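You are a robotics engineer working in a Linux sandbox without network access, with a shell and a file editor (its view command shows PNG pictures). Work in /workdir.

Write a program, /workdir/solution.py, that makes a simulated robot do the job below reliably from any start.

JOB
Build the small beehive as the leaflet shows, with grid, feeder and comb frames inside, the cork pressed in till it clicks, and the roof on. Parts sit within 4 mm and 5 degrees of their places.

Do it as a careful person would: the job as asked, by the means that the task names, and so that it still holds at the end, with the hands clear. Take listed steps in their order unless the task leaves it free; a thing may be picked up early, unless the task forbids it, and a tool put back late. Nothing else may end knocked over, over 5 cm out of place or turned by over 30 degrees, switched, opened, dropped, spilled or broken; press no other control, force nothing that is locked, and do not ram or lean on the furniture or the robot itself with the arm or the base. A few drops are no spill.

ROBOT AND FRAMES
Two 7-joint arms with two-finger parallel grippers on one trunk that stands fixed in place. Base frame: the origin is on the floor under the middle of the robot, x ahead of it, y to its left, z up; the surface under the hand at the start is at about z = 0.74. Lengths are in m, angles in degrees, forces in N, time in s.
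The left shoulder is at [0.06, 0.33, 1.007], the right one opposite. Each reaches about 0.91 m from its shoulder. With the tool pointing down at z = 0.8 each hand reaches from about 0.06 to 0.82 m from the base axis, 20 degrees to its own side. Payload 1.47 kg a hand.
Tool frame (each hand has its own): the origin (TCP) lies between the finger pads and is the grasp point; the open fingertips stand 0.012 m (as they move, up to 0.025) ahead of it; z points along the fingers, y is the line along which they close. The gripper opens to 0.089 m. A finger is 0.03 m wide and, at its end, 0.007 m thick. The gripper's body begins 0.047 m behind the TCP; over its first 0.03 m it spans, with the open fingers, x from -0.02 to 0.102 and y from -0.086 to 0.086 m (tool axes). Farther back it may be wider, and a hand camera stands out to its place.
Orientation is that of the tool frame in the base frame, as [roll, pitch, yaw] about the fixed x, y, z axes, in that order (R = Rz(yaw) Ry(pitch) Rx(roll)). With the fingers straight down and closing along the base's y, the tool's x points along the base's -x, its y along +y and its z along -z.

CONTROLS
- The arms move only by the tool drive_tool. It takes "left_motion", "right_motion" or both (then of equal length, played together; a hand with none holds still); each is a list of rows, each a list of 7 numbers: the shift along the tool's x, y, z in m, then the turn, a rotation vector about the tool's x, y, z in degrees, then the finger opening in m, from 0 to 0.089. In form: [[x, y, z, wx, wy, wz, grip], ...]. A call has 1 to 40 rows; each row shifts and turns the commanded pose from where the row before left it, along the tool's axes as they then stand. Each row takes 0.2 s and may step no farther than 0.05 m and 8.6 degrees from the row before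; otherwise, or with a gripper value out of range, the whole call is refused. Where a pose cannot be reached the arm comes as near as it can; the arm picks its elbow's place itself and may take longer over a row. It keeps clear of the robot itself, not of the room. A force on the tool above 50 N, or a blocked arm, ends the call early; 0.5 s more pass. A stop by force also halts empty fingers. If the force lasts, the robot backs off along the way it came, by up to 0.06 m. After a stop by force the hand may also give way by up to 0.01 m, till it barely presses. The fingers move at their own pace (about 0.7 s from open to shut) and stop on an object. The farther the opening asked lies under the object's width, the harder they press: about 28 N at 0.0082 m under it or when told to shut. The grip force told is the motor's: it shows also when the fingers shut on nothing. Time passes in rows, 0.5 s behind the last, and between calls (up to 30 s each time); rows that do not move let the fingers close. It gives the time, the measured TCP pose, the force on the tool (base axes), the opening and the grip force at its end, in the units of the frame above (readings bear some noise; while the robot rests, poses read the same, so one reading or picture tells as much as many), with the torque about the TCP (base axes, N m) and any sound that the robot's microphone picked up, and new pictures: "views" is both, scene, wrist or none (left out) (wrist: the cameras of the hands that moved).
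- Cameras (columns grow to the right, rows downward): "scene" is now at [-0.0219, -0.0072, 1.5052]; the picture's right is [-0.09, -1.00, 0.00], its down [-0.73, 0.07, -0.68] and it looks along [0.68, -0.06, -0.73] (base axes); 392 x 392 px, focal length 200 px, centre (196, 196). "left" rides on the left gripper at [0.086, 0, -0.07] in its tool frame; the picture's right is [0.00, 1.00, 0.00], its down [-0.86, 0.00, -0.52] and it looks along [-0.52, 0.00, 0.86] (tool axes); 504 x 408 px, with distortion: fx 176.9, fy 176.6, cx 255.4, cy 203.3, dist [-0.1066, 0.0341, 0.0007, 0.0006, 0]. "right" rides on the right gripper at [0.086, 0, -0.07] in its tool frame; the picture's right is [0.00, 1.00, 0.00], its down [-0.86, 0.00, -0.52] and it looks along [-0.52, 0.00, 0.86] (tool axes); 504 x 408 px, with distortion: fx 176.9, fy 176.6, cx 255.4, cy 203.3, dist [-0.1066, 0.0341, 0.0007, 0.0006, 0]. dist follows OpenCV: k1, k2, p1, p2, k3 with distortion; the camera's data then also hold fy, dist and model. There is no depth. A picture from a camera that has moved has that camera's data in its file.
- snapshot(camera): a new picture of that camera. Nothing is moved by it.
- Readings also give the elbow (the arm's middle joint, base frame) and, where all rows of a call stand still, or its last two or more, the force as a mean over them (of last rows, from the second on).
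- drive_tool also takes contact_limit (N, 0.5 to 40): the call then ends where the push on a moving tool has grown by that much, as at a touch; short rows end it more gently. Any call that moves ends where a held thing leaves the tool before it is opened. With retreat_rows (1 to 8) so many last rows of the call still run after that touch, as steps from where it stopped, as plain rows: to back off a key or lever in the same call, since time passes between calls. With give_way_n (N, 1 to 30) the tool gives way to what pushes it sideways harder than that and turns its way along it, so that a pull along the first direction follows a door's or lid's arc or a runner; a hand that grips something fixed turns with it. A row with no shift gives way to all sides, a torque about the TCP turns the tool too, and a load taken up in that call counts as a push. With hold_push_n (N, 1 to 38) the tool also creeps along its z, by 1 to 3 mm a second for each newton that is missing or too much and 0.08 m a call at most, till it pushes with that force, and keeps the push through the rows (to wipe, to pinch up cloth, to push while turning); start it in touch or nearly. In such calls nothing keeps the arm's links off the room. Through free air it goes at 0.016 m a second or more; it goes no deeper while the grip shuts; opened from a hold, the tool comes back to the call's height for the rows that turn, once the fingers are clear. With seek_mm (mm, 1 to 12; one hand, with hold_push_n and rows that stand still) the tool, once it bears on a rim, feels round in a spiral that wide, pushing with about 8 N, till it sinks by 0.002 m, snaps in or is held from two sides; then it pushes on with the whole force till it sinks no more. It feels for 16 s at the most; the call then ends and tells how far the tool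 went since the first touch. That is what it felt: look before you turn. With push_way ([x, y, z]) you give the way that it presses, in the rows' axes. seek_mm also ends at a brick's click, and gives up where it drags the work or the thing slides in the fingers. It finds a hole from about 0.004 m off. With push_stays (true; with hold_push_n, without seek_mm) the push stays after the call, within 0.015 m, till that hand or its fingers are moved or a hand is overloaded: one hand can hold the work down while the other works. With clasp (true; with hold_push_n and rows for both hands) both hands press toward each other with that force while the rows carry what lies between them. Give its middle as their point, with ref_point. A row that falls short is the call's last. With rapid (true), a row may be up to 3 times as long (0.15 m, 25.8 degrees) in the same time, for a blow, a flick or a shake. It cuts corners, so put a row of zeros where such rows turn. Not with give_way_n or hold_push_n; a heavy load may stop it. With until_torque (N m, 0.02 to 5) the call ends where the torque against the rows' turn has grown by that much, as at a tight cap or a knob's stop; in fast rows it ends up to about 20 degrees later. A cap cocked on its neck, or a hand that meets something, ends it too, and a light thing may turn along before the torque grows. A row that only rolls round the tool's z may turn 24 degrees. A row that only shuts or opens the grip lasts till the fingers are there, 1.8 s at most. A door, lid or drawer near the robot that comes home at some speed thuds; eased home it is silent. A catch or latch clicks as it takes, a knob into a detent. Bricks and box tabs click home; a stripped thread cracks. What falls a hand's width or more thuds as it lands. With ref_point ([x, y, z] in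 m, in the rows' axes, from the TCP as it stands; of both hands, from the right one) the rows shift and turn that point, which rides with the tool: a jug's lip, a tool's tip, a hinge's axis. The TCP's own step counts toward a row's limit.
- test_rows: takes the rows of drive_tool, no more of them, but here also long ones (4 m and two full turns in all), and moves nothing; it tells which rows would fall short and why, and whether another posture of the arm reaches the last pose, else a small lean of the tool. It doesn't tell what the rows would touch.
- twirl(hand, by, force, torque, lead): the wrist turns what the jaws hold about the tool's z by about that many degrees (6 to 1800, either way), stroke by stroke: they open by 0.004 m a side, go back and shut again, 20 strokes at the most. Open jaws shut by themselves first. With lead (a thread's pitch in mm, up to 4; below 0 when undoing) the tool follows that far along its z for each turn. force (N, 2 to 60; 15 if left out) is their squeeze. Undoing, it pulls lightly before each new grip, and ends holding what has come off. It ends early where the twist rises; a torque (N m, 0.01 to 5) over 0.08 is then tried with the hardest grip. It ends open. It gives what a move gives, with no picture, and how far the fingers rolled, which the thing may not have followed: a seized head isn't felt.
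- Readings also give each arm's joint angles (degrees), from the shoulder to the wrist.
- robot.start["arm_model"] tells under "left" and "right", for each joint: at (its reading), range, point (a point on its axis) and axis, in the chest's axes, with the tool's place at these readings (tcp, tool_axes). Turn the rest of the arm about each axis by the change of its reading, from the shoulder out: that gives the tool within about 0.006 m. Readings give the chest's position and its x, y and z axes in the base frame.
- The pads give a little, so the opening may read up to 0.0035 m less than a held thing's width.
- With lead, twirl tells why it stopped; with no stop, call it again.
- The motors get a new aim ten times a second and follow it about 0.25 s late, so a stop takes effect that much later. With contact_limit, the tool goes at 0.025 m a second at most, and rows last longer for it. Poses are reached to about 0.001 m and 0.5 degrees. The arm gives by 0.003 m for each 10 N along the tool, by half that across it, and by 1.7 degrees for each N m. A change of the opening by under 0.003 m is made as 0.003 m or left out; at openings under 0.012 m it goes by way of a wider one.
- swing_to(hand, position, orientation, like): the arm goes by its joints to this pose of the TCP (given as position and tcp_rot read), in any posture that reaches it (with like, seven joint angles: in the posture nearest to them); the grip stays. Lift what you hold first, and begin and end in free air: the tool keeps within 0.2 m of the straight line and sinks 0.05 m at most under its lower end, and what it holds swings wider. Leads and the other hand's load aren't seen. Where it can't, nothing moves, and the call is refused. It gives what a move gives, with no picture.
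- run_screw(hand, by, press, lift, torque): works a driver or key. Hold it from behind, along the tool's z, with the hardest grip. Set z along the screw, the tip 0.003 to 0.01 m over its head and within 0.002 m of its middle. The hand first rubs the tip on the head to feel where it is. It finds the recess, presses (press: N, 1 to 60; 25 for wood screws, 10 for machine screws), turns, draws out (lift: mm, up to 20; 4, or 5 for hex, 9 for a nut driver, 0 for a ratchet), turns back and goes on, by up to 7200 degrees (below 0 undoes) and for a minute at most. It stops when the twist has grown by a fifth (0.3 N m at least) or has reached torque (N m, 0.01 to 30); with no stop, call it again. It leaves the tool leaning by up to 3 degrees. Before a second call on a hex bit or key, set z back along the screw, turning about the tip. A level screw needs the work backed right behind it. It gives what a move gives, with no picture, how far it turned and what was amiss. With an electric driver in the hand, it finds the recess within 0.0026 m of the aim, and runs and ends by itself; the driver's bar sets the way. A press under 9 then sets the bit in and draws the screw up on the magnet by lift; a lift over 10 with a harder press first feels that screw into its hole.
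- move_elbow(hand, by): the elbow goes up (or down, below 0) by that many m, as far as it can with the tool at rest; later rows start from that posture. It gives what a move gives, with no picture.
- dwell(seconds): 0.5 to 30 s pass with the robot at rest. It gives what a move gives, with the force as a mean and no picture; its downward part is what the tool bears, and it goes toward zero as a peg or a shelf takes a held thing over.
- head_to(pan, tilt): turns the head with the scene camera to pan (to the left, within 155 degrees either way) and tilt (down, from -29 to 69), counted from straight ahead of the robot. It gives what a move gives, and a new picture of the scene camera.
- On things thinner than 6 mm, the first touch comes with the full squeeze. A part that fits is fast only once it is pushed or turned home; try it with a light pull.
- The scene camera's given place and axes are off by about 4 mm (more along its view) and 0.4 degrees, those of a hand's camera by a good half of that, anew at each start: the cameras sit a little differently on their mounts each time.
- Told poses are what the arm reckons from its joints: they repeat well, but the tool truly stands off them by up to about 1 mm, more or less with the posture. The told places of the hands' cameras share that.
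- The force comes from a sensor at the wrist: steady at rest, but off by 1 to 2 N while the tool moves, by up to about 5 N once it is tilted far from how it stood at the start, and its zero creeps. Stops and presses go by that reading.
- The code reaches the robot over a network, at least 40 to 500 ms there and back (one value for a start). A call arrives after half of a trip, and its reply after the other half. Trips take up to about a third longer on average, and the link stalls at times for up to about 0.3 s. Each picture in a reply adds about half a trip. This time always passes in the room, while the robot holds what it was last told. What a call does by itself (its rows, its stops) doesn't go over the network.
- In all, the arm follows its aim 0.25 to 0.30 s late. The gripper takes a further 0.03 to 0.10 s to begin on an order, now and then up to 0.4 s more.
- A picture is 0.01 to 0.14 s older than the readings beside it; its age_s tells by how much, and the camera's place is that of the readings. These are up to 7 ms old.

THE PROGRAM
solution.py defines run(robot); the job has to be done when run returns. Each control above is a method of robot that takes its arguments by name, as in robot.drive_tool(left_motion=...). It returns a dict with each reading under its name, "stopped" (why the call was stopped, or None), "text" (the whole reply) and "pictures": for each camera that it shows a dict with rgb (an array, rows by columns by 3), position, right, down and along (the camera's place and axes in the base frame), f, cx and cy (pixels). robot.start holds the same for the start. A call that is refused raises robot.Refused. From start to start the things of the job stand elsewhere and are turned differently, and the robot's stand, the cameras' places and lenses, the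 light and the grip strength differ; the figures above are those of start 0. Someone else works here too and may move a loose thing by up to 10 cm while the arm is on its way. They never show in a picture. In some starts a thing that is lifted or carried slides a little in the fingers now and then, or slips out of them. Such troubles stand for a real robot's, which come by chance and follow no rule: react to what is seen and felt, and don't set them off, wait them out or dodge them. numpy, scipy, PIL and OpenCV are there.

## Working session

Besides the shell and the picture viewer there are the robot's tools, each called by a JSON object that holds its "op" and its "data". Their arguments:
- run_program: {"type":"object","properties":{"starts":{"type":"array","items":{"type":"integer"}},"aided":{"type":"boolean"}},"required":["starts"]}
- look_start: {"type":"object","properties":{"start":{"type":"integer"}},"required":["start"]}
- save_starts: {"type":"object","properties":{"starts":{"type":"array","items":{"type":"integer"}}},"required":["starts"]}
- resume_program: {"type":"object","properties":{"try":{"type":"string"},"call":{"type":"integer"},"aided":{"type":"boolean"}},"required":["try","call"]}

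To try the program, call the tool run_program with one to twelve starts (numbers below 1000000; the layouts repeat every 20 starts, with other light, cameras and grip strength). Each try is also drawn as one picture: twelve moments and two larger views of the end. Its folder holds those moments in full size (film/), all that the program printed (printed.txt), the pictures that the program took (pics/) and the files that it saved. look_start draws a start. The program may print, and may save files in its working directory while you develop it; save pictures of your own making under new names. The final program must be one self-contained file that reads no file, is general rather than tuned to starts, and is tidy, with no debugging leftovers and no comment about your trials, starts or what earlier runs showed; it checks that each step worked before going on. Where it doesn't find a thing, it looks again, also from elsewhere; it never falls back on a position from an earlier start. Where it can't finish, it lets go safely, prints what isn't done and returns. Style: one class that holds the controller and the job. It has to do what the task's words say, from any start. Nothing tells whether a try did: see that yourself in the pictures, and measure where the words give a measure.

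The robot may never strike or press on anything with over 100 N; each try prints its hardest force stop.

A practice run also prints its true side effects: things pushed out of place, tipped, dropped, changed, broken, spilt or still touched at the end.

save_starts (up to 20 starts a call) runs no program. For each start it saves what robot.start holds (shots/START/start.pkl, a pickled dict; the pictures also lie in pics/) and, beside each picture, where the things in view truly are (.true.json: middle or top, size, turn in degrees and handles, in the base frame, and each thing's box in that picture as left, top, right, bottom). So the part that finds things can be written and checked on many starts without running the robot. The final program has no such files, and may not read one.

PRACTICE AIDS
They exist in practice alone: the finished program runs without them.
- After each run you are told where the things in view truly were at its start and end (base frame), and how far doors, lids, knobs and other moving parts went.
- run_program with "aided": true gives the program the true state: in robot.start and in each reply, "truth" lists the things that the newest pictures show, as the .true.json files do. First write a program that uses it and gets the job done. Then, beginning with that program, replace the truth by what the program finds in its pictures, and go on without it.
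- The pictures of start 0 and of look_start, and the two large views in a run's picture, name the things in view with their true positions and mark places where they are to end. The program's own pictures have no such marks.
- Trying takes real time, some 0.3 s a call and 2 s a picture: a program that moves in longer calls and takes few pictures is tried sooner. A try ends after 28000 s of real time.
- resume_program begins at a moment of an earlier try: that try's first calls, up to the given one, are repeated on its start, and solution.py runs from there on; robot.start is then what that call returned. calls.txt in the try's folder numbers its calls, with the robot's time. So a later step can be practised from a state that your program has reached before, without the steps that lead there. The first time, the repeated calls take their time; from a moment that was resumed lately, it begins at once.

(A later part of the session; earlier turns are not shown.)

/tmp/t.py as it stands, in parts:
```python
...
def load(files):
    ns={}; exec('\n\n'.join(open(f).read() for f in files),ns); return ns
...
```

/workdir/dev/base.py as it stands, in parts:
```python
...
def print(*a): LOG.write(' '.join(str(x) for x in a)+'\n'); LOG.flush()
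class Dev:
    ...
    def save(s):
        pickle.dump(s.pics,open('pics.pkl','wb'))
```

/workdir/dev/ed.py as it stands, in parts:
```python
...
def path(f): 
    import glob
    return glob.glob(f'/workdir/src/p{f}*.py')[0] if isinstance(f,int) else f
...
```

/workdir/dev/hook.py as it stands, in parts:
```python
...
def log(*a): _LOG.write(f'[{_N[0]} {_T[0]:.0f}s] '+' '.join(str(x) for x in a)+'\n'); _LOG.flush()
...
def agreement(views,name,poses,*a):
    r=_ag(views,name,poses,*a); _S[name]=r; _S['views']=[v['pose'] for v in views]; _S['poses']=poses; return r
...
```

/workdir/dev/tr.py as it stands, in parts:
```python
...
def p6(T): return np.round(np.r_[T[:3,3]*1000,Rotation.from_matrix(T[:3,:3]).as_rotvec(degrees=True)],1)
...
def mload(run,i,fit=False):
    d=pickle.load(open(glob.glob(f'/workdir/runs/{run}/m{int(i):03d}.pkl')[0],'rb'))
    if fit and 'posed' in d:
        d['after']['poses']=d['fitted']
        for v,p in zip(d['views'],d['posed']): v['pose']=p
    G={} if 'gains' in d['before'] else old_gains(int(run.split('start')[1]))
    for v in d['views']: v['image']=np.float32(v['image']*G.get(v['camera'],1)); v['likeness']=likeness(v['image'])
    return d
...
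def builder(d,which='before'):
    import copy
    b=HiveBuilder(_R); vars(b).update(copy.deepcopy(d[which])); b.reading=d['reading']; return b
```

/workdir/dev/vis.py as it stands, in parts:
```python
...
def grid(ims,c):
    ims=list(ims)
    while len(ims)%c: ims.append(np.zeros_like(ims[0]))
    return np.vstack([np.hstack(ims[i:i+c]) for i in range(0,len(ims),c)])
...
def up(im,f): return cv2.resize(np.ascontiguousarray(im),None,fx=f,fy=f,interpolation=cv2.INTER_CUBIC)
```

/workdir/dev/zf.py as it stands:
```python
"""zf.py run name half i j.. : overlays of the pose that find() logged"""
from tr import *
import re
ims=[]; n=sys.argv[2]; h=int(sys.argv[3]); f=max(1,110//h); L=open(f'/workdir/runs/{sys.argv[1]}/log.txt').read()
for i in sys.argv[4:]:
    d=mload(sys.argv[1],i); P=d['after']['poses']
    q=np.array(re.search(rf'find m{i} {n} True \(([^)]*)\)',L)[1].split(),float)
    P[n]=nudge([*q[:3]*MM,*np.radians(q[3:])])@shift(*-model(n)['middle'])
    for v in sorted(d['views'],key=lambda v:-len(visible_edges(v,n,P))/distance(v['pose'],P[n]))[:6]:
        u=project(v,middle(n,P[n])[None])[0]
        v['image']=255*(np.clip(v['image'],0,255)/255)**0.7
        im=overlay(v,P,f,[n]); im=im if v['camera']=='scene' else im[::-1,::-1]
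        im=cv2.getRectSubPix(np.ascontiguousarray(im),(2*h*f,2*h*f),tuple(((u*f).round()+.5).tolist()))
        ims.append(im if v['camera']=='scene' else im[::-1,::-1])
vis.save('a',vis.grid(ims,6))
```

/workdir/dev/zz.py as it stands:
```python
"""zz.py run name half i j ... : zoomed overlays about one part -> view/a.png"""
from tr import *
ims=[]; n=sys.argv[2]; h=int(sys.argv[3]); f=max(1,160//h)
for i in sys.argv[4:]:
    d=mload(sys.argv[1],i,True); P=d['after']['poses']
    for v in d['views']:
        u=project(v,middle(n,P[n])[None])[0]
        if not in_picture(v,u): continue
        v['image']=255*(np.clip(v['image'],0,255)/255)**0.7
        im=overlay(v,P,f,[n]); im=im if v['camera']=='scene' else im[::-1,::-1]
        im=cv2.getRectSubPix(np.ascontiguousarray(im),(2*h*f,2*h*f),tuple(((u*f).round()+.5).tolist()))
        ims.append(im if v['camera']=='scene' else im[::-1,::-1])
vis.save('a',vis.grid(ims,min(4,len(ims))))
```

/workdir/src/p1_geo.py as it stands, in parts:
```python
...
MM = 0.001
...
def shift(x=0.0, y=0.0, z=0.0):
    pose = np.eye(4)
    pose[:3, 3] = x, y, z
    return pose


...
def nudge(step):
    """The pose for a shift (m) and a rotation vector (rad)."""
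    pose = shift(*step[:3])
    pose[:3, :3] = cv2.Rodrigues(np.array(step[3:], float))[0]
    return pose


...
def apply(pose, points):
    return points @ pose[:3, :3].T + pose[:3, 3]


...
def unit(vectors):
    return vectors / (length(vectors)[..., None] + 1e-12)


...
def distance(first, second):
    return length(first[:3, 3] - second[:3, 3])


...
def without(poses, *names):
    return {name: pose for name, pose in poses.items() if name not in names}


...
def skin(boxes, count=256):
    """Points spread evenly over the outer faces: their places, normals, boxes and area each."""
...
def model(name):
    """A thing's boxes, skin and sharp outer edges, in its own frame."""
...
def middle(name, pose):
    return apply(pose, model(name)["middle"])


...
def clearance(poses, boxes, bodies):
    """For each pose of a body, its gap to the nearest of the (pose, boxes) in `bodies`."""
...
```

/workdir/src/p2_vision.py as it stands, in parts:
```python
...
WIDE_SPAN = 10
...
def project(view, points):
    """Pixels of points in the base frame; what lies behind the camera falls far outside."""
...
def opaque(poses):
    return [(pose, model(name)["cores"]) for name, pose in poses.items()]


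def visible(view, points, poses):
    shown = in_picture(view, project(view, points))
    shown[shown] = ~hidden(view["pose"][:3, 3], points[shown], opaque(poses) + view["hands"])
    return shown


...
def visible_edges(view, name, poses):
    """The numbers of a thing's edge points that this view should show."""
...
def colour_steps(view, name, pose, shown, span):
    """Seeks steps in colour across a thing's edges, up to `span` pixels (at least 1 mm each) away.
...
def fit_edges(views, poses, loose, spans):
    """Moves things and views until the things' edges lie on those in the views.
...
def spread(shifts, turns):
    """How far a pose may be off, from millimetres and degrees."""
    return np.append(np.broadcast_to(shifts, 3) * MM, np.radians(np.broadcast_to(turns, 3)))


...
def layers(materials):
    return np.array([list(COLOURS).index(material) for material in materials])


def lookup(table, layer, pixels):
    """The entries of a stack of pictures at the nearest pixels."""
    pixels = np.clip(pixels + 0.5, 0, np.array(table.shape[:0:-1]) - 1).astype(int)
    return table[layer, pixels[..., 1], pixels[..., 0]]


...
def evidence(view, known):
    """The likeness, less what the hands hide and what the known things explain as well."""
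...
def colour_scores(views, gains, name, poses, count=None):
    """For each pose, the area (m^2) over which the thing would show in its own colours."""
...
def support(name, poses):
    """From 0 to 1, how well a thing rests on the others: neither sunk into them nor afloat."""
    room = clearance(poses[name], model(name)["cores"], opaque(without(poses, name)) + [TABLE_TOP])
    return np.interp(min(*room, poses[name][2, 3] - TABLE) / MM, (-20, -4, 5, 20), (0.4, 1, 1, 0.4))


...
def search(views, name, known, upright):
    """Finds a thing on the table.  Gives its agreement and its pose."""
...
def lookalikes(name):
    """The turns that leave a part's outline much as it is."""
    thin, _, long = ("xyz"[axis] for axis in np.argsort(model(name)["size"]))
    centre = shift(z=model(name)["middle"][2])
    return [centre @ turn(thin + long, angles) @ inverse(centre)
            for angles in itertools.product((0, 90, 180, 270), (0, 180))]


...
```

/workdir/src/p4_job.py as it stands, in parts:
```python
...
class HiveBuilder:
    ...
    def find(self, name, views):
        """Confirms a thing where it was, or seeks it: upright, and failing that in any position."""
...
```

```bash
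cd /workdir/dev; export OMP_NUM_THREADS=1 OPENBLAS_NUM_THREADS=1 PYTHONPATH=.:$PYTHONPATH; cat tr.py; python3 zz.py 035_start12 "blue wall" 150 10 17 19 21
```

```text
"""dev helpers: load the sources, truth poses"""
import sys,glob,json,pickle,time
sys.path.insert(0,'/workdir/dev')
import vis
for f in sorted(glob.glob('/workdir/src/p*.py')): exec(compile(open(f).read(),f,'exec'))
NAMES={'hive floor':'hive','yellow hive wall':'yellow wall','blue hive wall':'blue wall','white hive wall':'white wall','red queen grid':'grid','comb frame':'frame','green entrance gate':'gate','bee feeder':'feeder','inner cover':'cover','hive roof':'roof','cork':'cork','panel board':'rack','leaflet':'leaflet'}
def truth_poses(things):
    out={};seen=set();cnt={}
    for t in things:
        k=(t['name'],tuple(t['centre']))
        if k in seen or t['name'] not in NAMES: continue
        seen.add(k); n=NAMES[t['name']]
        if n in('white wall','frame'): cnt[n]=cnt.get(n,0)+1; n+=f' {cnt[n]}'
        R=turn('z',t['yaw'])
        if n=='leaflet': R=R@shift(0,-0.018,0)@turn('x',-30)
        if n=='gate':
            if t['tilt'] in(90,83): continue
            R=R@turn('x',t['tilt'])
        out[n]=shift(*t['centre'])@R@shift(*-model(n)['middle'])
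    return out
def shot(s):
    d=pickle.load(open(f'/workdir/shots/{s}/start.pkl','rb'))
    th=sum([json.load(open(f'/workdir/shots/{s}/pics/000_{c}.true.json'))['things'] for c in('scene','right','left')],[])
    tools={}
    for h in HANDS:
        T=shift(*d[h+'_position']); T[:3,:3]=Rotation.from_euler('xyz',d[h+'_tcp_rot'],degrees=True).as_matrix(); tools[h]=T
    V=[make_view(c,p,[(tools[h],hand_boxes(0.089)[:-2] if h==c else hand_boxes(0.089)) for h in HANDS]) for c,p in d['pictures'].items()]
    return V,truth_poses(th)
def overlay(v,poses,f=2,names=None,crop=None):
    im=vis.up(np.clip(v['image'],0,255).astype(np.uint8),f); pts=[]
    for n in names or poses:
        e=model(n)['edges'][visible_edges(v,n,poses)]; u=project(v,apply(poses[n],e[:,0])); pts+=list(u)
        for a in u:
            x,y=np.round((a+0.5)*f-0.5).astype(int); im[y:y+1+(f>2),x:x+1+(f>2)]=(255,0,255)
    if crop:
        c=((np.min(pts,0)+np.max(pts,0))/2*f).astype(int) if pts else np.array([250*f,200*f]); w,h=crop; x=np.clip(c[0]-w//2,0,im.shape[1]-w); y=np.clip(c[1]-h//2,0,im.shape[0]-h); im=im[y:y+h,x:x+w]
    return im if v['camera']=='scene' else im[::-1,::-1]
def p6(T): return np.round(np.r_[T[:3,3]*1000,Rotation.from_matrix(T[:3,:3]).as_rotvec(degrees=True)],1)
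np.set_printoptions(suppress=True,linewidth=170)
def pic_view(p):
    c=p['cam']; W=p.get('widths',{h:0.089 for h in HANDS})
    return make_view(c,p,[(p['tools'][h],hand_boxes(W[h])[:-2] if h==c else hand_boxes(W[h])) for h in HANDS])
def survey(run,n=9):
    P=vis.load(run)[:n]
    return [pic_view(p) for p in P],truth_poses(sum([p['truth'] or [] for p in P],[]))
@functools.lru_cache(None)
def old_gains(s): return {v['camera']:white_balance(v) for v in shot(s)[0]}
def mload(run,i,fit=False):
    d=pickle.load(open(glob.glob(f'/workdir/runs/{run}/m{int(i):03d}.pkl')[0],'rb'))
    if fit and 'posed' in d:
        d['after']['poses']=d['fitted']
        for v,p in zip(d['views'],d['posed']): v['pose']=p
    G={} if 'gains' in d['before'] else old_gains(int(run.split('start')[1]))
    for v in d['views']: v['image']=np.float32(v['image']*G.get(v['camera'],1)); v['likeness']=likeness(v['image'])
    return d
class _R: start={}; Refused=Exception
def builder(d,which='before'):
    import copy
    b=HiveBuilder(_R); vars(b).update(copy.deepcopy(d[which])); b.reading=d['reading']; return b
```

View /workdir/view/a.png

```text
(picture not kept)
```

```bash
cd /workdir/dev; export OMP_NUM_THREADS=1 OPENBLAS_NUM_THREADS=1 PYTHONPATH=.:$PYTHONPATH; cat sb.py; cat cases.txt; ls ../runs/035_start12 | grep -v pkl; grep -n -A3 "^\[114 " ../runs/035_start12/log.txt | cut -c1-400 | head; grep -n -A2 "^\[157 " ../runs/035_start12/log.txt | cut -c1-400 | head -5; sed -n 112,118p ../runs/035_start12/calls.txt | cut -c1-300
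```

```text
"""search benchmark: sb.py [case numbers]"""
from tr import *
from multiprocessing import Pool
CASES=[l.strip().split(None,2) for l in open('/workdir/dev/cases.txt') if l.strip()]
def one(k):
    r,i,n=CASES[k]; d=mload(r,i); V=d['views']; b=builder(d,'after')
    t=time.process_time(); s,p=search(V,n,b.poses,False)
    return f"{k} {r} {i} {n}: {s:.2f} {p6(p@shift(*model(n)['middle'])).round().astype(int).tolist() if p is not None else ''} {time.process_time()-t:.0f}s"
if __name__=='__main__':
    with Pool(2) as P:
        for x in P.imap(one,[int(a) for a in sys.argv[1:]] or range(len(CASES))): print(x,flush=True)
021_start6 1 white wall 1
021_start6 4 white wall 1
021_start6 11 white wall 1
021_start6 14 white wall 1
019_start19 14 white wall 1
019_start19 17 white wall 1
019_start6 14 white wall 1
020_start0 4 yellow wall
020_start0 7 yellow wall
020_start0 46 frame 1
020_start0 55 frame 1
020_start0 68 frame 1
020_start0 71 frame 1
020_start0 58 frame 3
020_start5 4 yellow wall
020_start5 7 yellow wall
020_start11 75 cork
020_start9 79 cork
025_start3 69 cork
025_start8 77 cork
025_start9 69 cork
024_start8 62 cover
024_start3 49 gate
024_start11 67 gate
031_start3 4 roof
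031_start3 5 roof
030_start3 9 roof
calls.txt
film
film.png
log.txt
pics
printed.txt
solution.py
133:[114 298s]    . drive l 8  [0.6749, 0.0555, 0.8217] F [-4.2, 5.1, 22.4] M [-2.98, 0.91, -0.85] w 0.0177
134:[114 298s] SETBACK the left hand was held up
135-[115 301s]    . drive l 10  [0.6673, 0.0335, 1.0383] F [0.1, -0.6, -3.4] M [0.26, -0.53, 0.1] w 0.0177
136-[115 301s] SETBACK the left hand was held up
137-[116 303s]    . drive l 4  [0.6407, 0.0258, 1.05] F [0.3, -0.7, -3.2] M [0.25, -0.5, 0.11] w 0.0177
183:[157 413s]    . drive l 3 {'contact_limit': 6} [0.6726, 0.0336, 0.802] F [-1.1, -1.4, -1.9] M [0.25, -0.44, 0.23] w 0.0185
184:[157 413s]    . ! stopped in row 1 (left hand): the force on the tool changed by as much as was asked []
185:[157 413s] SETBACK the fingers have met something on their way to the blue wall
186-[158 416s]    . drive l 10  [0.6719, 0.0344, 1.0599] F [-0.1, -0.9, -2.9] M [0.17, -0.47, 0.12] w 0.0185
187-[159 417s]    . drive l 1  [0.6722, 0.0345, 1.0604] F [-0.2, -0.8, -2.7] M [0.16, -0.46, 0.11] w 0.0889
112 293.2 s snapshot
113 296.1 s drive_tool
114 298.5 s drive_tool
115 301.4 s drive_tool
116 303.0 s drive_tool
117 304.6 s drive_tool
118 306.9 s swing_to
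```

```bash
cd /workdir/dev; export OMP_NUM_THREADS=1 OPENBLAS_NUM_THREADS=1 PYTHONPATH=.:$PYTHONPATH; cat > v1.py <<'E'
from tr import *
import re
run,i,n=sys.argv[1:4]
d=mload(run,i); V=d['views']; P=d['after']['poses']; L=open(f'/workdir/runs/{run}/log.txt').read()
q=np.array(re.search(rf'find m{i} {n} True \(([^)]*)\)',L)[1].split(),float)
pose=nudge([*q[:3]*MM,*np.radians(q[3:])])@shift(*-model(n)['middle'])
known=without(P,n); gains=[evidence(v,known) for v in V]
for k,o in enumerate(lookalikes(n)):
    p=pose@o
    for leaps in ((),(WIDE_SPAN,)):
        _,f,_=fit_edges(V,{**known,n:p},[([n],shift(*middle(n,p)),spread(5,10))],leaps+(5,3,2))
        a=agreement(V,n,f); s=support(n,f); c=colour_scores(V,gains,n,f[n][None])[0]
        print(k,leaps,f'{a:.2f} {s:.2f} {c*1e4:.1f} merit {(a*s)**3*c*1e4:.1f}',p6(f[n]@shift(*model(n)['middle'])))
E
python3 v1.py 035_start12 9 "blue wall"; python3 zf.py 035_start12 "blue wall" 55 9
```

```text
0 () 0.77 0.97 397.4 merit 162.3 [770.2 121.8 758.6  87.6  84.8  55.1]
0 (10,) 0.77 0.97 397.6 merit 164.5 [770.1 121.8 758.6  87.6  84.8  55.1]
1 () 0.46 1.00 370.6 merit 36.7 [771.9 121.7 763.5 -52.4 -50.   77.2]
1 (10,) 0.46 1.00 368.8 merit 36.7 [771.8 121.7 763.5 -52.3 -50.   77.2]
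2 () 0.28 0.40 95.6 merit 0.1 [ 774.1  126.9  754.2  -27.  -109.1 -113. ]
2 (10,) 0.28 0.40 105.3 merit 0.2 [ 771.5  127.3  753.8  -28.7 -109.1 -112. ]
3 () 0.28 0.40 73.2 merit 0.1 [775.2 126.5 759.1 -86.4  21.5  23. ]
3 (10,) 0.26 0.40 86.5 merit 0.1 [776.7 126.2 757.1 -87.8  24.6  20.7]
4 () 0.66 1.00 403.5 merit 113.9 [770.  121.8 758.8  50.6 -52.6 -80.5]
4 (10,) 0.66 1.00 404.3 merit 113.7 [770.  121.9 758.7  50.6 -52.5 -80.5]
5 () 0.64 1.00 470.2 merit 121.0 [772.  121.9 763.6 -85.1  88.1 -57.8]
5 (10,) 0.63 1.00 470.3 merit 120.3 [771.9 121.9 763.6 -85.1  88.1 -57.7]
6 () 0.29 0.40 105.2 merit 0.2 [769.4 124.8 755.4  88.6  23.1 -23.4]
6 (10,) 0.32 0.40 78.9 merit 0.2 [771.6 126.6 755.6  83.8  26.1 -21.7]
7 () 0.18 0.40 67.0 merit 0.0 [ 771.5  123.1  760.    28.9 -111.   110. ]
7 (10,) 0.18 0.40 41.2 merit 0.0 [ 774.6  126.   762.3   25.5 -105.4  108.5]
```

View /workdir/view/a.png

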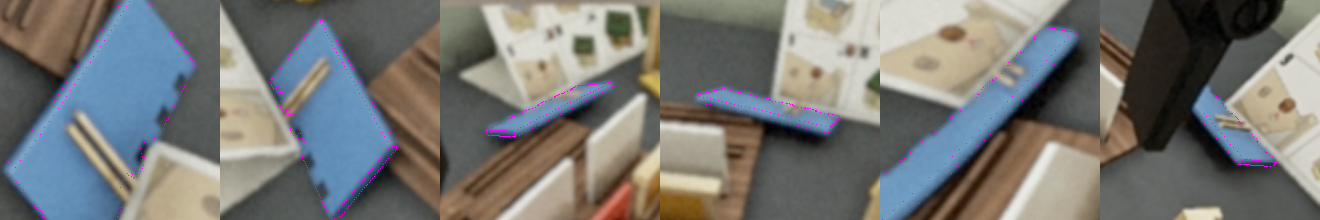

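```bash
cd /workdir/dev; export OMP_NUM_THREADS=1 OPENBLAS_NUM_THREADS=1 PYTHONPATH=.:$PYTHONPATH; grep -E "FORCED|SETBACK|STEP|find m.*white wall 2|END" ../runs/035_start11/log.txt | cut -c1-150 | head -30; cat zp.py
```

```text
[32 63s] STEP yellow wall cpu 53
[78 178s] STEP blue wall cpu 60
[111 245s] STEP white wall 1 cpu 64
[125 275s] FORCED DROP white wall 2 0.92 (637.9 6.5 895.0 -0.2 -0.2 -179.8)
[127 277s] SETBACK the white wall 2 was dropped on purpose
[159 336s]  find m16 white wall 2 False  
[187 410s]  find m17 white wall 2 False  
[187 410s] SETBACK the hive or the white wall 2 is not to be seen
[215 486s]  find m18 white wall 2 False  
[243 561s]  find m19 white wall 2 False  
[243 561s] SETBACK the hive or the white wall 2 is not to be seen
[271 638s]  find m20 white wall 2 False  
[299 713s]  find m21 white wall 2 False  
[299 713s] SETBACK the hive or the white wall 2 is not to be seen
[327 789s]  find m22 white wall 2 False  
[355 865s]  find m23 white wall 2 False  
[355 865s] SETBACK the hive or the white wall 2 is not to be seen
[383 942s]  find m24 white wall 2 False  
[411 1017s]  find m25 white wall 2 False  
[411 1017s] SETBACK the hive or the white wall 2 is not to be seen
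[439 1095s]  find m26 white wall 2 False  
[467 1168s]  find m27 white wall 2 False  
[467 1168s] SETBACK the hive or the white wall 2 is not to be seen
[467 1168s] SETBACK the white wall 1 could not be built in
[467 1168s] END ['yellow wall', 'blue wall'] cpu 1495 stack (0.191, 98, [-0.062, -0.3999, 1.269])
"""zp.py run i name half 'x y z rx ry rz'...: overlays of given poses"""
from tr import *
ims=[]; n=sys.argv[3]; h=int(sys.argv[4]); f=max(1,110//h)
d=mload(sys.argv[1],sys.argv[2]); P=d['after']['poses']; V=d['views']
G=[evidence(v,without(P,n)) for v in V]
for a in sys.argv[5:]:
    q=np.array(a.replace(',',' ').split(),float)
    P[n]=nudge([*q[:3]*MM,*np.radians(q[3:])])@shift(*-model(n)['middle'])
    print(agreement(V,n,P),support(n,P),colour_scores(V,G,n,P[n][None]),colour_scores(V,[np.maximum(g,-.1) for g in G],n,P[n][None]),P[n][:3,1].round(2))
    if a is sys.argv[5]: S=sorted(range(len(V)),key=lambda k:-len(visible_edges(V[k],n,P))/distance(V[k]['pose'],P[n]))[:6]
    for ev in (0,1)[:1+(a is sys.argv[5])]:
      for k in S:
        v=dict(V[k]); u=project(v,middle(n,P[n])[None])[0]
        v['image']=255*(np.clip(v['image'],0,255)/255)**0.7 if not ev else np.repeat(np.float32(G[k][layers(model(n)['materials'])[0]])[...,None]*120+128,3,2)
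        im=overlay(v,P,f,[n]); im=im if v['camera']=='scene' else im[::-1,::-1]
        im=cv2.getRectSubPix(np.ascontiguousarray(im),(2*h*f,2*h*f),tuple(((u*f).round()+.5).tolist()))
        ims.append(im if v['camera']=='scene' else im[::-1,::-1])
vis.save('a',vis.grid(ims,6))
```

```bash
cd /workdir/dev; export OMP_NUM_THREADS=1 OPENBLAS_NUM_THREADS=1 PYTHONPATH=.:$PYTHONPATH; python3 zp.py 035_start11 16 "white wall 2" 55 "772 47 756 90 10 10"; cp ../view/a.png ../view/b.png;  python3 zp.py 035_start11 17 "white wall 2" 55 "772 47 756 90 10 10"; python3 -c "
from PIL import Image
a=Image.open('../view/a.png');b=Image.open('../view/b.png');c=Image.new('RGB',(a.width,a.height*2));c.paste(b,(0,0));c.paste(a,(0,a.height));c.save('../view/a.png')"
```

```text
0.5293146160198183 0.4 [0.0402485] [0.04365486] [ 0.   -0.01  1.  ]
0.5095969289827256 0.4 [0.03627432] [0.03980324] [ 0.   -0.01  1.  ]
```

View /workdir/view/a.png

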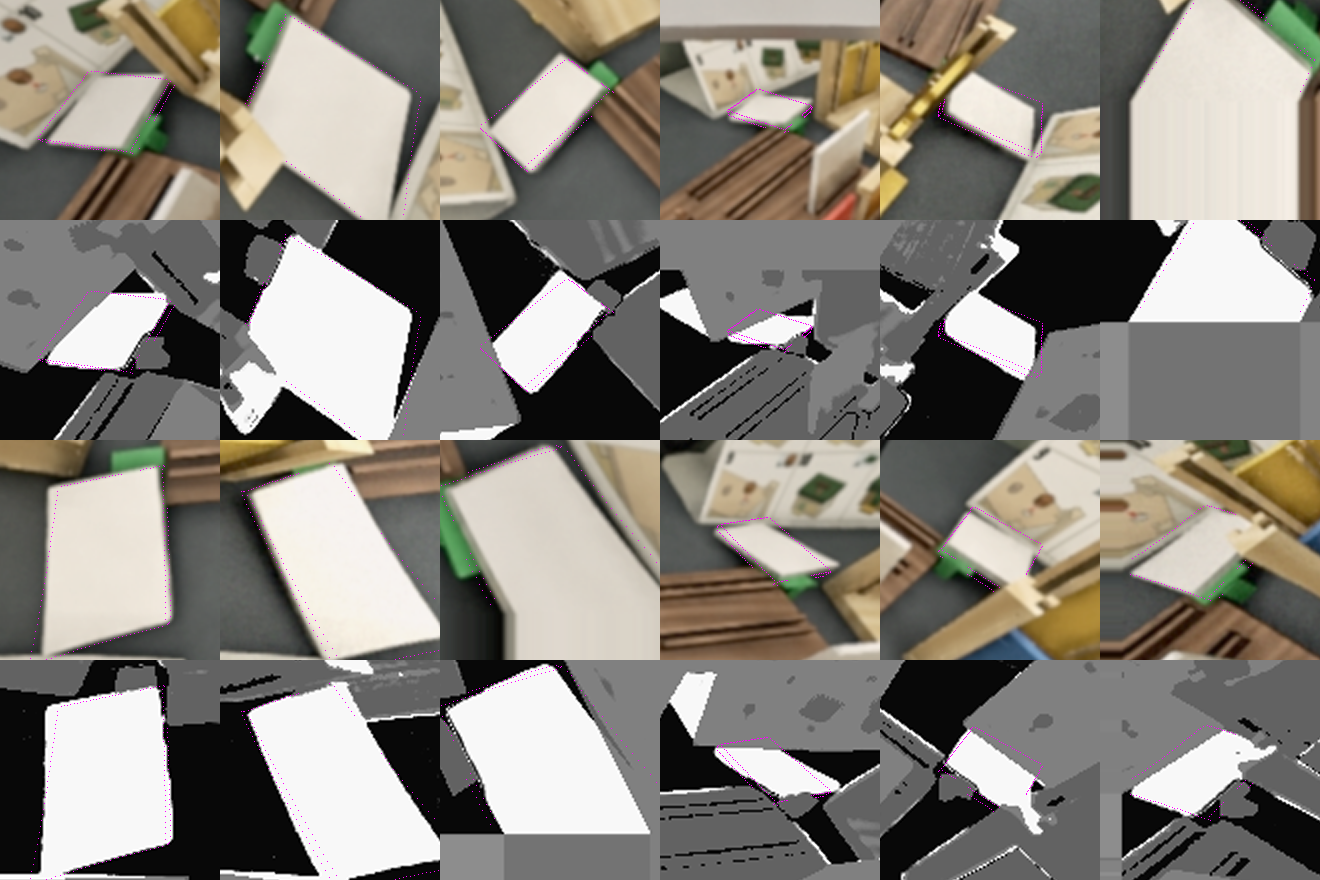

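```bash
cd /workdir/dev; export OMP_NUM_THREADS=1 OPENBLAS_NUM_THREADS=1 PYTHONPATH=.:$PYTHONPATH; grep -E "find m(1|16|17|18) (gate|leaflet|white wall 1)" ../runs/035_start11/log.txt; cat > v2.py <<'E'
from tr import *
n='white wall 2'
for i in (16,17):
    d=mload('035_start11',i); V=d['views']; b=builder(d,'after')
    for x in ('rack','leaflet','white wall 1','gate'): print(x,b.find(x,V),p6(b.poses[x]@shift(*model(x)['middle'])))
    P=b.poses
    p=nudge([.772,.047,.756,*np.radians([90,10,10])])@shift(*-model(n)['middle'])
    _,f,_=fit_edges(V,{**P,n:p},[([n],shift(*middle(n,p)),spread(5,10))],(10,5,3,2))
    print(agreement(V,n,f),support(n,f),p6(f[n]@shift(*model(n)['middle'])))
    print({k:round(1000*clearance(f[n],model(n)['cores'],opaque({k:f[k]}))[0],1) for k in f if k!=n})
    s,p=search(V,n,P,False); print(s,p6(p@shift(*model(n)['middle'])))
E
python3 v2.py
```

```text
[32 63s]  find m1 leaflet True (908.0 -96.4 873.7 -23.2 24.0 -89.5) 0.98
[32 63s]  find m1 gate True (730.0 60.7 753.4 106.5 -11.2 -92.9) 0.69
[159 336s]  find m16 leaflet True (907.1 -96.9 874.2 -23.3 24.1 -89.7) 0.94
[159 336s]  find m16 white wall 1 True (566.5 133.3 800.0 0.0 0.0 -83.7) 0.85
[159 336s]  find m16 gate False  
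[187 410s]  find m17 leaflet True (907.3 -97.0 874.4 -23.2 24.0 -89.7) 0.95
[187 410s]  find m17 white wall 1 True (566.6 133.5 800.0 0.0 0.0 -83.9) 0.95
[187 410s]  find m17 gate False  
[215 486s]  find m18 leaflet True (906.7 -96.9 874.6 -23.3 24.1 -89.6) 0.94
[215 486s]  find m18 white wall 1 True (566.4 133.2 800.0 0.0 0.0 -83.7) 0.92
[215 486s]  find m18 gate False  
rack True [559.2 207.2 771.5   0.    0.  -83.8]
leaflet True [907.1 -96.9 874.2 -23.3  24.1 -89.7]
white wall 1 True [566.5 133.3 800.    0.    0.  -83.7]
gate False [730.   60.7 753.4 106.5 -11.2 -92.9]
0.8306213017751479 0.4 [772.7  45.9 755.3  88.9  18.4   0.1]
{'hive': np.float64(8.9), 'rack': np.float64(2.1), 'yellow wall': np.float64(22.8), 'blue wall': np.float64(136.8), 'white wall 1': np.float64(132.7), 'grid': np.float64(199.3), 'frame 1': np.float64(194.1), 'frame 2': np.float64(259.8), 'frame 3': np.float64(259.9), 'leaflet': np.float64(-0.5), 'roof': np.float64(339.5), 'cover': np.float64(321.1), 'feeder': np.float64(235.9), 'cork': np.float64(244.9), 'gate': np.float64(-25.2)}
0.3384843982169391 [ 772.4   45.6  755.4  -26.3  125.7 -125.4]
rack True [559.1 207.8 771.5   0.    0.  -83.8]
leaflet True [907.3 -97.  874.4 -23.2  24.  -89.7]
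white wall 1 True [566.6 133.5 800.    0.    0.  -83.9]
gate False [730.   60.7 753.4 106.5 -11.2 -92.9]
0.7816091954022989 0.4 [772.4  45.3 755.6  90.3  18.8   1.2]
{'hive': np.float64(9.0), 'rack': np.float64(3.1), 'yellow wall': np.float64(23.2), 'blue wall': np.float64(136.6), 'white wall 1': np.float64(131.9), 'grid': np.float64(199.1), 'frame 1': np.float64(193.7), 'frame 2': np.float64(259.1), 'frame 3': np.float64(259.8), 'leaflet': np.float64(-0.4), 'roof': np.float64(337.4), 'cover': np.float64(319.5), 'feeder': np.float64(235.8), 'cork': np.float64(246.5), 'gate': np.float64(-24.2)}
0.3191592562651577 [771.9  46.8 756.2  88.3  18.    0.8]
```

```bash
cd /workdir/dev; export OMP_NUM_THREADS=1 OPENBLAS_NUM_THREADS=1 PYTHONPATH=.:$PYTHONPATH; cat ed.py; printf '035_start12 9 blue wall\n035_start12 11 blue wall\n' >> cases.txt; grep -h -A40 FORCED ../runs/03[35]_start*/log.txt >/dev/null; for r in ../runs/033_* ../runs/035_start1[46]; do python3 - $r <<'E'
import sys,re
L=open(sys.argv[1]+'/log.txt').read()
for m in re.finditer(r'FORCED DROP ([a-z 123]+?) 0\.',L):
    f=re.search(rf'find m(\d+) {m[1]} (.*)',L[m.end():])
    print(sys.argv[1].split('/')[-1],f[1],m[1],'#',f[2])
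E
done
```

```text
"""tiny edit helper: sub(file, old, new)"""
import re
def path(f): 
    import glob
    return glob.glob(f'/workdir/src/p{f}*.py')[0] if isinstance(f,int) else f
def sub(f,old,new):
    p=path(f); s=open(p).read()
    assert s.count(old)==1,(s.count(old),old)
    open(p,'w').write(s.replace(old,new))
def fun(f,name,new):
    """replace a function or method by name"""
    p=path(f); L=open(p).read().split('\n')
    i=[k for k,l in enumerate(L) if re.match(rf'\s{{0,4}}def {name}\(',l)]; assert len(i)==1,(name,i); i=i[0]
    ind=len(L[i])-len(L[i].lstrip()); j=i+1
    while j<len(L) and (not L[j].strip() or len(L[j])-len(L[j].lstrip())>ind): j+=1
    if new:
        while not L[j-1].strip(): j-=1
    open(p,'w').write('\n'.join(L[:i]+(new.strip('\n').split('\n') if new else [])+L[j:]))
033_start0 4 yellow wall # True (628.9 -37.0 799.3 8.2 14.5 119.0) 0.80
033_start0 44 feeder # True (385.4 -115.5 781.9 0.0 0.0 11.3) 0.80
033_start10 9 blue wall # True (583.6 207.1 767.5 88.0 -44.0 -62.7) 0.82
033_start10 27 white wall 2 # True (410.8 -2.0 745.3 79.4 48.3 49.2) 0.91
033_start10 35 white wall 2 # False  
033_start2 27 white wall 2 # True (622.6 82.8 764.5 2.5 95.0 151.0) 0.88
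033_start2 42 grid # True (675.2 147.7 770.9 37.9 106.0 103.5) 0.82
033_start2 67 frame 3 # True (620.8 47.5 781.8 0.2 -0.2 19.8) 0.68
033_start2 79 gate # True (672.0 56.7 749.6 55.9 70.4 64.9) 0.68
033_start4 4 yellow wall # True (627.0 -7.7 799.9 -10.1 3.3 -36.9) 0.79
033_start4 32 feeder # True (657.3 -74.6 870.2 -4.3 37.2 -21.2) 0.90
033_start4 77 roof # True (607.4 -376.2 772.6 0.6 -178.5 -2.5) 0.73
033_start5 14 white wall 2 # True (533.9 -67.2 789.3 25.4 -1.4 32.3) 0.93
033_start5 32 feeder # True (378.4 -125.9 781.9 0.0 0.0 -76.5) 0.85
033_start5 40 frame 3 # True (390.2 52.1 796.1 5.1 -5.3 -92.0) 0.77
033_start5 55 frame 3 # True (522.9 -137.2 819.4 -18.6 -6.8 15.1) 0.68
033_start5 100 roof # True (544.7 -455.9 774.5 0.0 0.0 93.1) 0.86
033_start7 66 roof # True (524.9 -309.5 869.8 0.4 -23.5 151.9) 0.78
035_start14 9 blue wall # True (659.6 195.3 774.2 67.8 -65.6 -72.6) 0.82
035_start14 45 frame 2 # True (473.5 -219.6 747.0 69.5 63.6 66.3) 0.87
035_start14 58 frame 2 # True (529.8 -48.9 762.3 61.4 57.7 52.2) 0.90
035_start14 75 cover # True (486.2 -320.7 752.0 -0.0 -0.0 -104.6) 0.91
035_start16 69 gate # True (798.0 265.9 744.8 55.9 -42.5 -65.5) 0.82
```

```bash
cd /workdir/dev; export OMP_NUM_THREADS=1 OPENBLAS_NUM_THREADS=1 PYTHONPATH=.:$PYTHONPATH; cat >> cases.txt <<'E'
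033_start0 4 yellow wall
033_start10 9 blue wall
033_start2 42 grid
033_start2 67 frame 3
033_start2 79 gate
033_start4 4 yellow wall
033_start4 32 feeder
033_start4 77 roof
033_start5 40 frame 3
033_start5 55 frame 3
033_start7 66 roof
035_start14 9 blue wall
035_start14 45 frame 2
035_start14 58 frame 2
035_start16 69 gate
E
cat > v3.py <<'E'
"""lookalike table for every benchmark case"""
from tr import *
from multiprocessing import Pool
CASES=[l.strip().split(None,2) for l in open('/workdir/dev/cases.txt') if l.strip()]
def one(k):
    r,i,n=CASES[k]; d=mload(r,i); V=d['views']; b=builder(d,'after')
    s,pose=search(V,n,b.poses,False)
    known=without(b.poses,n); gains=[evidence(v,known) for v in V]; out=[]
    size=np.sort(model(n)['size'])[1]; spans=(30,20,3,2) if size>.12 else (5,3,2)
    for j,o in enumerate(lookalikes(n)):
        p=pose@o
        _,f,_=fit_edges(V,{**known,n:p},[([n],shift(*middle(n,p)),spread(max(5,size**2/MM/2),10))],(10,)+spans)
        out.append((j,agreement(V,n,f)*support(n,f),colour_scores(V,gains,n,f[n][None])[0]*1e4))
    m=max(o[1] for o in out)
    return f"{k} {r} {i} {n}: {s:.2f} "+' '.join(f'[{j} {a:.2f} {c:.0f}]' for j,a,c in out if a>.72*m)
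if __name__=='__main__':
    with Pool(2) as P:
        for x in P.imap(one,[int(a) for a in sys.argv[1:]] or [k for k,c in enumerate(CASES) if 'white' not in c[2]]): print(x,flush=True)
E
timeout 3000 python3 v3.py > /tmp/v3.txt 2>&1; cat /tmp/v3.txt
```

```text
7 020_start0 4 yellow wall: 0.79 [0 0.79 510] [1 0.61 537] [5 0.63 501]
8 020_start0 7 yellow wall: 0.81 [0 0.81 529] [1 0.61 555] [5 0.63 528]
9 020_start0 46 frame 1: 0.66 [0 0.66 230] [5 0.66 228]
10 020_start0 55 frame 1: 0.84 [0 0.84 809] [1 0.66 658] [4 0.66 764] [5 0.84 699]
11 020_start0 68 frame 1: 0.72 [0 0.72 788] [1 0.55 649] [4 0.55 750] [5 0.71 681]
12 020_start0 71 frame 1: 0.67 [0 0.65 789] [1 0.57 654] [4 0.57 729] [5 0.65 667]
13 020_start0 58 frame 3: 0.74 [0 0.74 241] [5 0.74 191]
14 020_start5 4 yellow wall: 0.81 [0 0.81 974]
15 020_start5 7 yellow wall: 0.81 [0 0.81 979] [4 0.59 934]
16 020_start11 75 cork: 0.66 [0 0.67 16] [1 0.64 10] [2 0.67 16] [3 0.64 14] [4 0.67 13] [5 0.64 11] [6 0.67 16] [7 0.64 11]
17 020_start9 79 cork: 0.76 [0 0.77 31] [1 0.66 30] [2 0.77 31] [3 0.66 33] [4 0.77 30] [5 0.66 31] [6 0.77 31] [7 0.66 30]
18 025_start3 69 cork: 0.86 [0 0.93 2] [1 0.73 4] [2 0.93 2] [3 0.73 2] [4 0.93 1] [5 0.73 2] [6 0.93 1] [7 0.73 4]
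19 025_start8 77 cork: 0.91 [0 0.91 18] [1 0.79 18] [2 0.91 16] [3 0.79 18] [4 0.91 16] [5 0.79 17] [6 0.91 17] [7 0.79 16]
20 025_start9 69 cork: 0.82 [0 0.82 9] [1 0.71 10] [2 0.82 8] [3 0.71 9] [4 0.82 11] [5 0.71 10] [6 0.82 8] [7 0.71 9]
21 024_start8 62 cover: 0.87 [0 0.86 1472] [1 0.70 1394] [4 0.86 1448]
22 024_start3 49 gate: 0.72 [0 0.71 126]
23 024_start11 67 gate: 0.69 [0 0.71 83]
24 031_start3 4 roof: 0.74 [0 0.74 1536] [4 0.74 1439]
25 031_start3 5 roof: 0.79 [0 0.79 1559] [4 0.79 1466]
26 030_start3 9 roof: 0.86 [0 0.86 1641] [4 0.86 1450]
27 035_start12 9 blue wall: 0.75 [0 0.74 397] [4 0.66 404] [5 0.64 468]
28 035_start12 11 blue wall: 0.74 [0 0.74 393] [4 0.66 403] [5 0.64 475]
29 033_start0 4 yellow wall: 0.80 [0 0.80 459] [1 0.60 488] [5 0.61 466]
30 033_start10 9 blue wall: 0.82 [0 0.82 817] [4 0.71 765]
31 033_start2 42 grid: 0.79 [0 0.78 489] [1 0.78 477] [4 0.78 478] [5 0.78 470]
32 033_start2 67 frame 3: 0.68 [0 0.68 116] [5 0.68 98]
33 033_start2 79 gate: 0.70 [0 0.70 97] [1 0.56 85] [4 0.64 87]
34 033_start4 4 yellow wall: 0.79 [0 0.79 596]
35 033_start4 32 feeder: 0.90 [0 0.90 423] [5 0.90 363]
36 033_start4 77 roof: 0.75 [0 0.75 2278] [4 0.75 2179]
37 033_start5 40 frame 3: 0.76 [0 0.76 200] [5 0.76 156]
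38 033_start5 55 frame 3: 0.70 [0 0.77 38] [5 0.77 27]
39 033_start7 66 roof: 0.79 [0 0.78 1503] [4 0.78 1410]
40 035_start14 9 blue wall: 0.82 [0 0.82 813] [4 0.71 788]
41 035_start14 45 frame 2: 0.87 [0 0.87 708] [5 0.87 600]
42 035_start14 58 frame 2: 0.90 [0 0.90 631] [5 0.90 542]
43 035_start16 69 gate: 0.82 [0 0.81 87] [1 0.59 69] [5 0.62 45]
```

```bash
cd /workdir/dev; export OMP_NUM_THREADS=1 OPENBLAS_NUM_THREADS=1 PYTHONPATH=.:$PYTHONPATH; cat > v4.py <<'E'
from tr import *
n='blue wall'; d=mload('035_start12',9); V=d['views']; P=d['after']['poses']; ims=[]; h=55; f=4
for q in ([772.,121.9,763.6,-85.1,88.1,-57.8],[770.2,121.8,758.6,87.6,84.8,55.1]):
    q=np.array(q); P[n]=nudge([*q[:3]*MM,*np.radians(q[3:])])@shift(*-model(n)['middle'])
    S=sorted(V,key=lambda v:distance(v['pose'],P[n])+(len(visible_edges(v,n,P))<50))
    tot=np.zeros(4)
    for k,v in enumerate(S):
        e=visible_edges(v,n,P)
        if not len(e): continue
        pts,_,mi,w=colour_steps(v,n,P[n],e,1); ok=((np.abs(mi)<1.1)&(w>.03)).any(1); rail=model(n)['edge materials'][e]=='pine'
        tot+=[ok[rail].sum(),rail.sum(),ok[~rail].sum(),(~rail).sum()]
        if k<3:
            im=vis.up(np.clip(v['image'],0,255).astype(np.uint8),f)
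            for a,o in zip(project(v,pts),ok):
                x,y=np.round((a+.5)*f-.5).astype(int); im[y:y+2,x:x+2]=(0,255,0) if o else (255,0,0)
            u=project(v,middle(n,P[n])[None])[0]
            ims.append(cv2.getRectSubPix(im,(2*h*f,2*h*f),tuple(((u*f).round()+.5).tolist())))
    print(tot)
vis.save('a',vis.grid(ims,3))
E
python3 v4.py
```

```text
[ 435. 1102. 1493. 1923.]
[   2.    2. 1530. 1988.]
```

View /workdir/view/a.png

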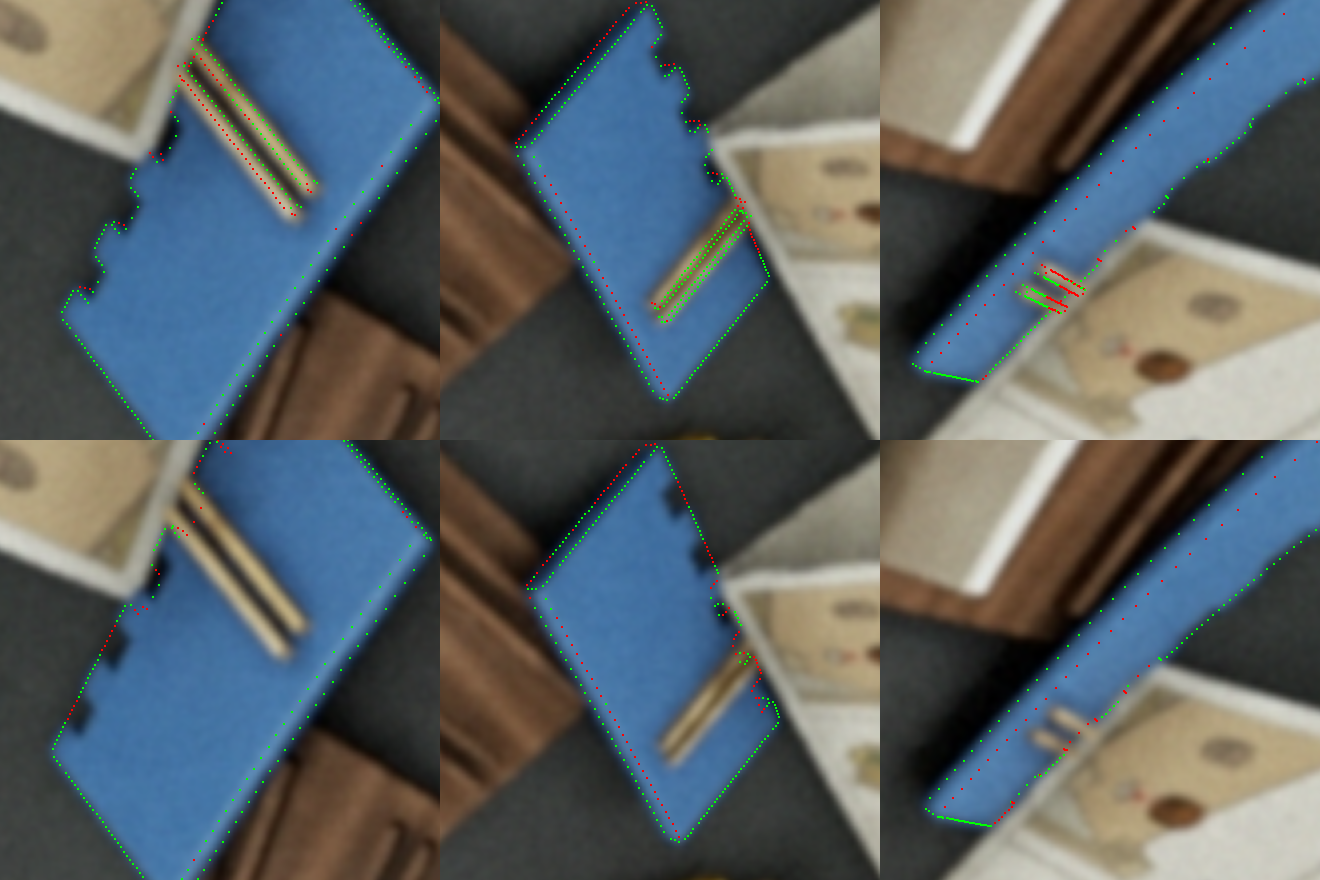

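```bash
cd /workdir/dev; export OMP_NUM_THREADS=1 OPENBLAS_NUM_THREADS=1 PYTHONPATH=.:$PYTHONPATH; python3 - <<'E'
s=open('v3.py').read()
s=s.replace("out=[]","out=[]; keep=[]").replace("        out.append(","        keep.append(f); out.append(").replace("    m=max(","    pickle.dump(keep,open(f'/tmp/v3_{k}.pkl','wb'))\n    m=max(")
open('v3.py','w').write(s)
E
timeout 570 python3 v3.py > /tmp/v3.txt 2>&1; ls /tmp/v3_* | wc -l
```

```text
37
```

```bash
cd /workdir/dev; export OMP_NUM_THREADS=1 OPENBLAS_NUM_THREADS=1 PYTHONPATH=.:$PYTHONPATH; cat > v5.py <<'E'
from tr import *
from multiprocessing import Pool
import os
CASES=[l.strip().split(None,2) for l in open('/workdir/dev/cases.txt') if l.strip()]
def one(k):
    r,i,n=CASES[k]; V=mload(r,i)['views']; out=[]
    M=model(n); pts,nor,own,_=skin((M['boxes']+M['cores'])/2,3000); lay=layers(M['materials'])[own]
    for j,f in enumerate(pickle.load(open(f'/tmp/v3_{k}.pkl','rb'))):
        a=agreement(V,n,f)*support(n,f); N=sum(len(visible_edges(v,n,f)) for v in V); col=[]
        p=apply(f[n],pts+.3*MM*nor)
        for v in V:
            sh=((unit(v['pose'][:3,3]-p)*(nor@f[n][:3,:3].T)).sum(1)>.3)&visible(v,p,f)
            col.extend(lookup(v['likeness'],lay,project(v,p))[sh]>-.9)
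        out.append((j,a,N,np.mean(col) if col else 0))
    m=max(o[1] for o in out)
    return f"{k} {n}: "+' '.join(f'[{j} a{a:.2f} k{a*a*N:.0f} c{c:.3f}]' for j,a,N,c in out if a>.72*m and (n!='cork' or j<2))
if __name__=='__main__':
    with Pool(2) as P:
        for x in P.imap(one,[k for k in range(len(CASES)) if os.path.exists(f'/tmp/v3_{k}.pkl')]): print(x,flush=True)
E
timeout 570 python3 v5.py
```

```text
7 yellow wall: [0 a0.79 k2167 c0.963] [1 a0.61 k1183 c0.920] [5 a0.63 k1267 c0.928]
8 yellow wall: [0 a0.81 k2275 c0.969] [1 a0.61 k1171 c0.923] [5 a0.63 k1266 c0.935]
9 frame 1: [0 a0.66 k893 c0.884] [5 a0.66 k896 c0.880]
10 frame 1: [0 a0.84 k2288 c0.968] [1 a0.66 k1369 c0.936] [4 a0.66 k1369 c0.936] [5 a0.84 k2288 c0.970]
11 frame 1: [0 a0.72 k1590 c0.967] [1 a0.55 k927 c0.948] [4 a0.55 k927 c0.950] [5 a0.71 k1589 c0.966]
12 frame 1: [0 a0.65 k1237 c0.955] [1 a0.57 k896 c0.940] [4 a0.57 k896 c0.944] [5 a0.65 k1237 c0.953]
13 frame 3: [0 a0.74 k1370 c0.881] [5 a0.74 k1370 c0.872]
14 yellow wall: [0 a0.81 k1774 c0.974]
15 yellow wall: [0 a0.81 k1786 c0.973] [4 a0.59 k956 c0.906]
16 cork: [0 a0.67 k323 c0.858] [1 a0.64 k256 c0.867]
17 cork: [0 a0.77 k445 c0.841] [1 a0.66 k407 c0.835]
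18 cork: [0 a0.93 k306 c0.778] [1 a0.73 k278 c0.832]
19 cork: [0 a0.91 k539 c0.885] [1 a0.79 k588 c0.897]
20 cork: [0 a0.82 k374 c0.851] [1 a0.71 k397 c0.853]
21 cover: [0 a0.86 k1348 c0.969] [1 a0.70 k1270 c0.938] [4 a0.86 k1348 c0.968]
22 gate: [0 a0.71 k516 c0.955]
23 gate: [0 a0.71 k455 c0.993]
24 roof: [0 a0.74 k1092 c0.937] [4 a0.74 k1092 c0.929]
25 roof: [0 a0.79 k996 c0.935] [4 a0.79 k994 c0.935]
26 roof: [0 a0.86 k989 c0.922] [4 a0.86 k989 c0.921]
27 blue wall: [0 a0.74 k1098 c0.924] [4 a0.66 k1090 c0.909] [5 a0.64 k1236 c0.930]
28 blue wall: [0 a0.74 k1065 c0.926] [4 a0.66 k1077 c0.910] [5 a0.64 k1223 c0.934]
29 yellow wall: [0 a0.80 k1997 c0.955] [1 a0.60 k1041 c0.909] [5 a0.61 k1077 c0.919]
30 blue wall: [0 a0.82 k1090 c0.978] [4 a0.71 k831 c0.967]
31 grid: [0 a0.78 k788 c0.963] [1 a0.78 k788 c0.962] [4 a0.78 k790 c0.961] [5 a0.78 k788 c0.960]
32 frame 3: [0 a0.68 k1022 c0.886] [5 a0.68 k1022 c0.881]
33 gate: [0 a0.70 k356 c0.860] [1 a0.56 k305 c0.818] [4 a0.64 k339 c0.857]
34 yellow wall: [0 a0.79 k2246 c0.967]
35 feeder: [0 a0.90 k1864 c0.981] [5 a0.90 k1864 c0.981]
36 roof: [0 a0.75 k1216 c0.960] [4 a0.75 k1217 c0.962]
37 frame 3: [0 a0.76 k1525 c0.960] [5 a0.76 k1525 c0.956]
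38 frame 3: [0 a0.77 k616 c0.814] [5 a0.77 k616 c0.816]
39 roof: [0 a0.78 k991 c0.947] [4 a0.78 k991 c0.941]
40 blue wall: [0 a0.82 k1125 c0.975] [4 a0.71 k866 c0.971]
41 frame 2: [0 a0.87 k2086 c0.974] [5 a0.87 k2086 c0.969]
42 frame 2: [0 a0.90 k2033 c0.973] [5 a0.90 k2033 c0.971]
43 gate: [0 a0.81 k607 c0.987] [1 a0.59 k333 c0.890] [5 a0.62 k374 c0.789]
```

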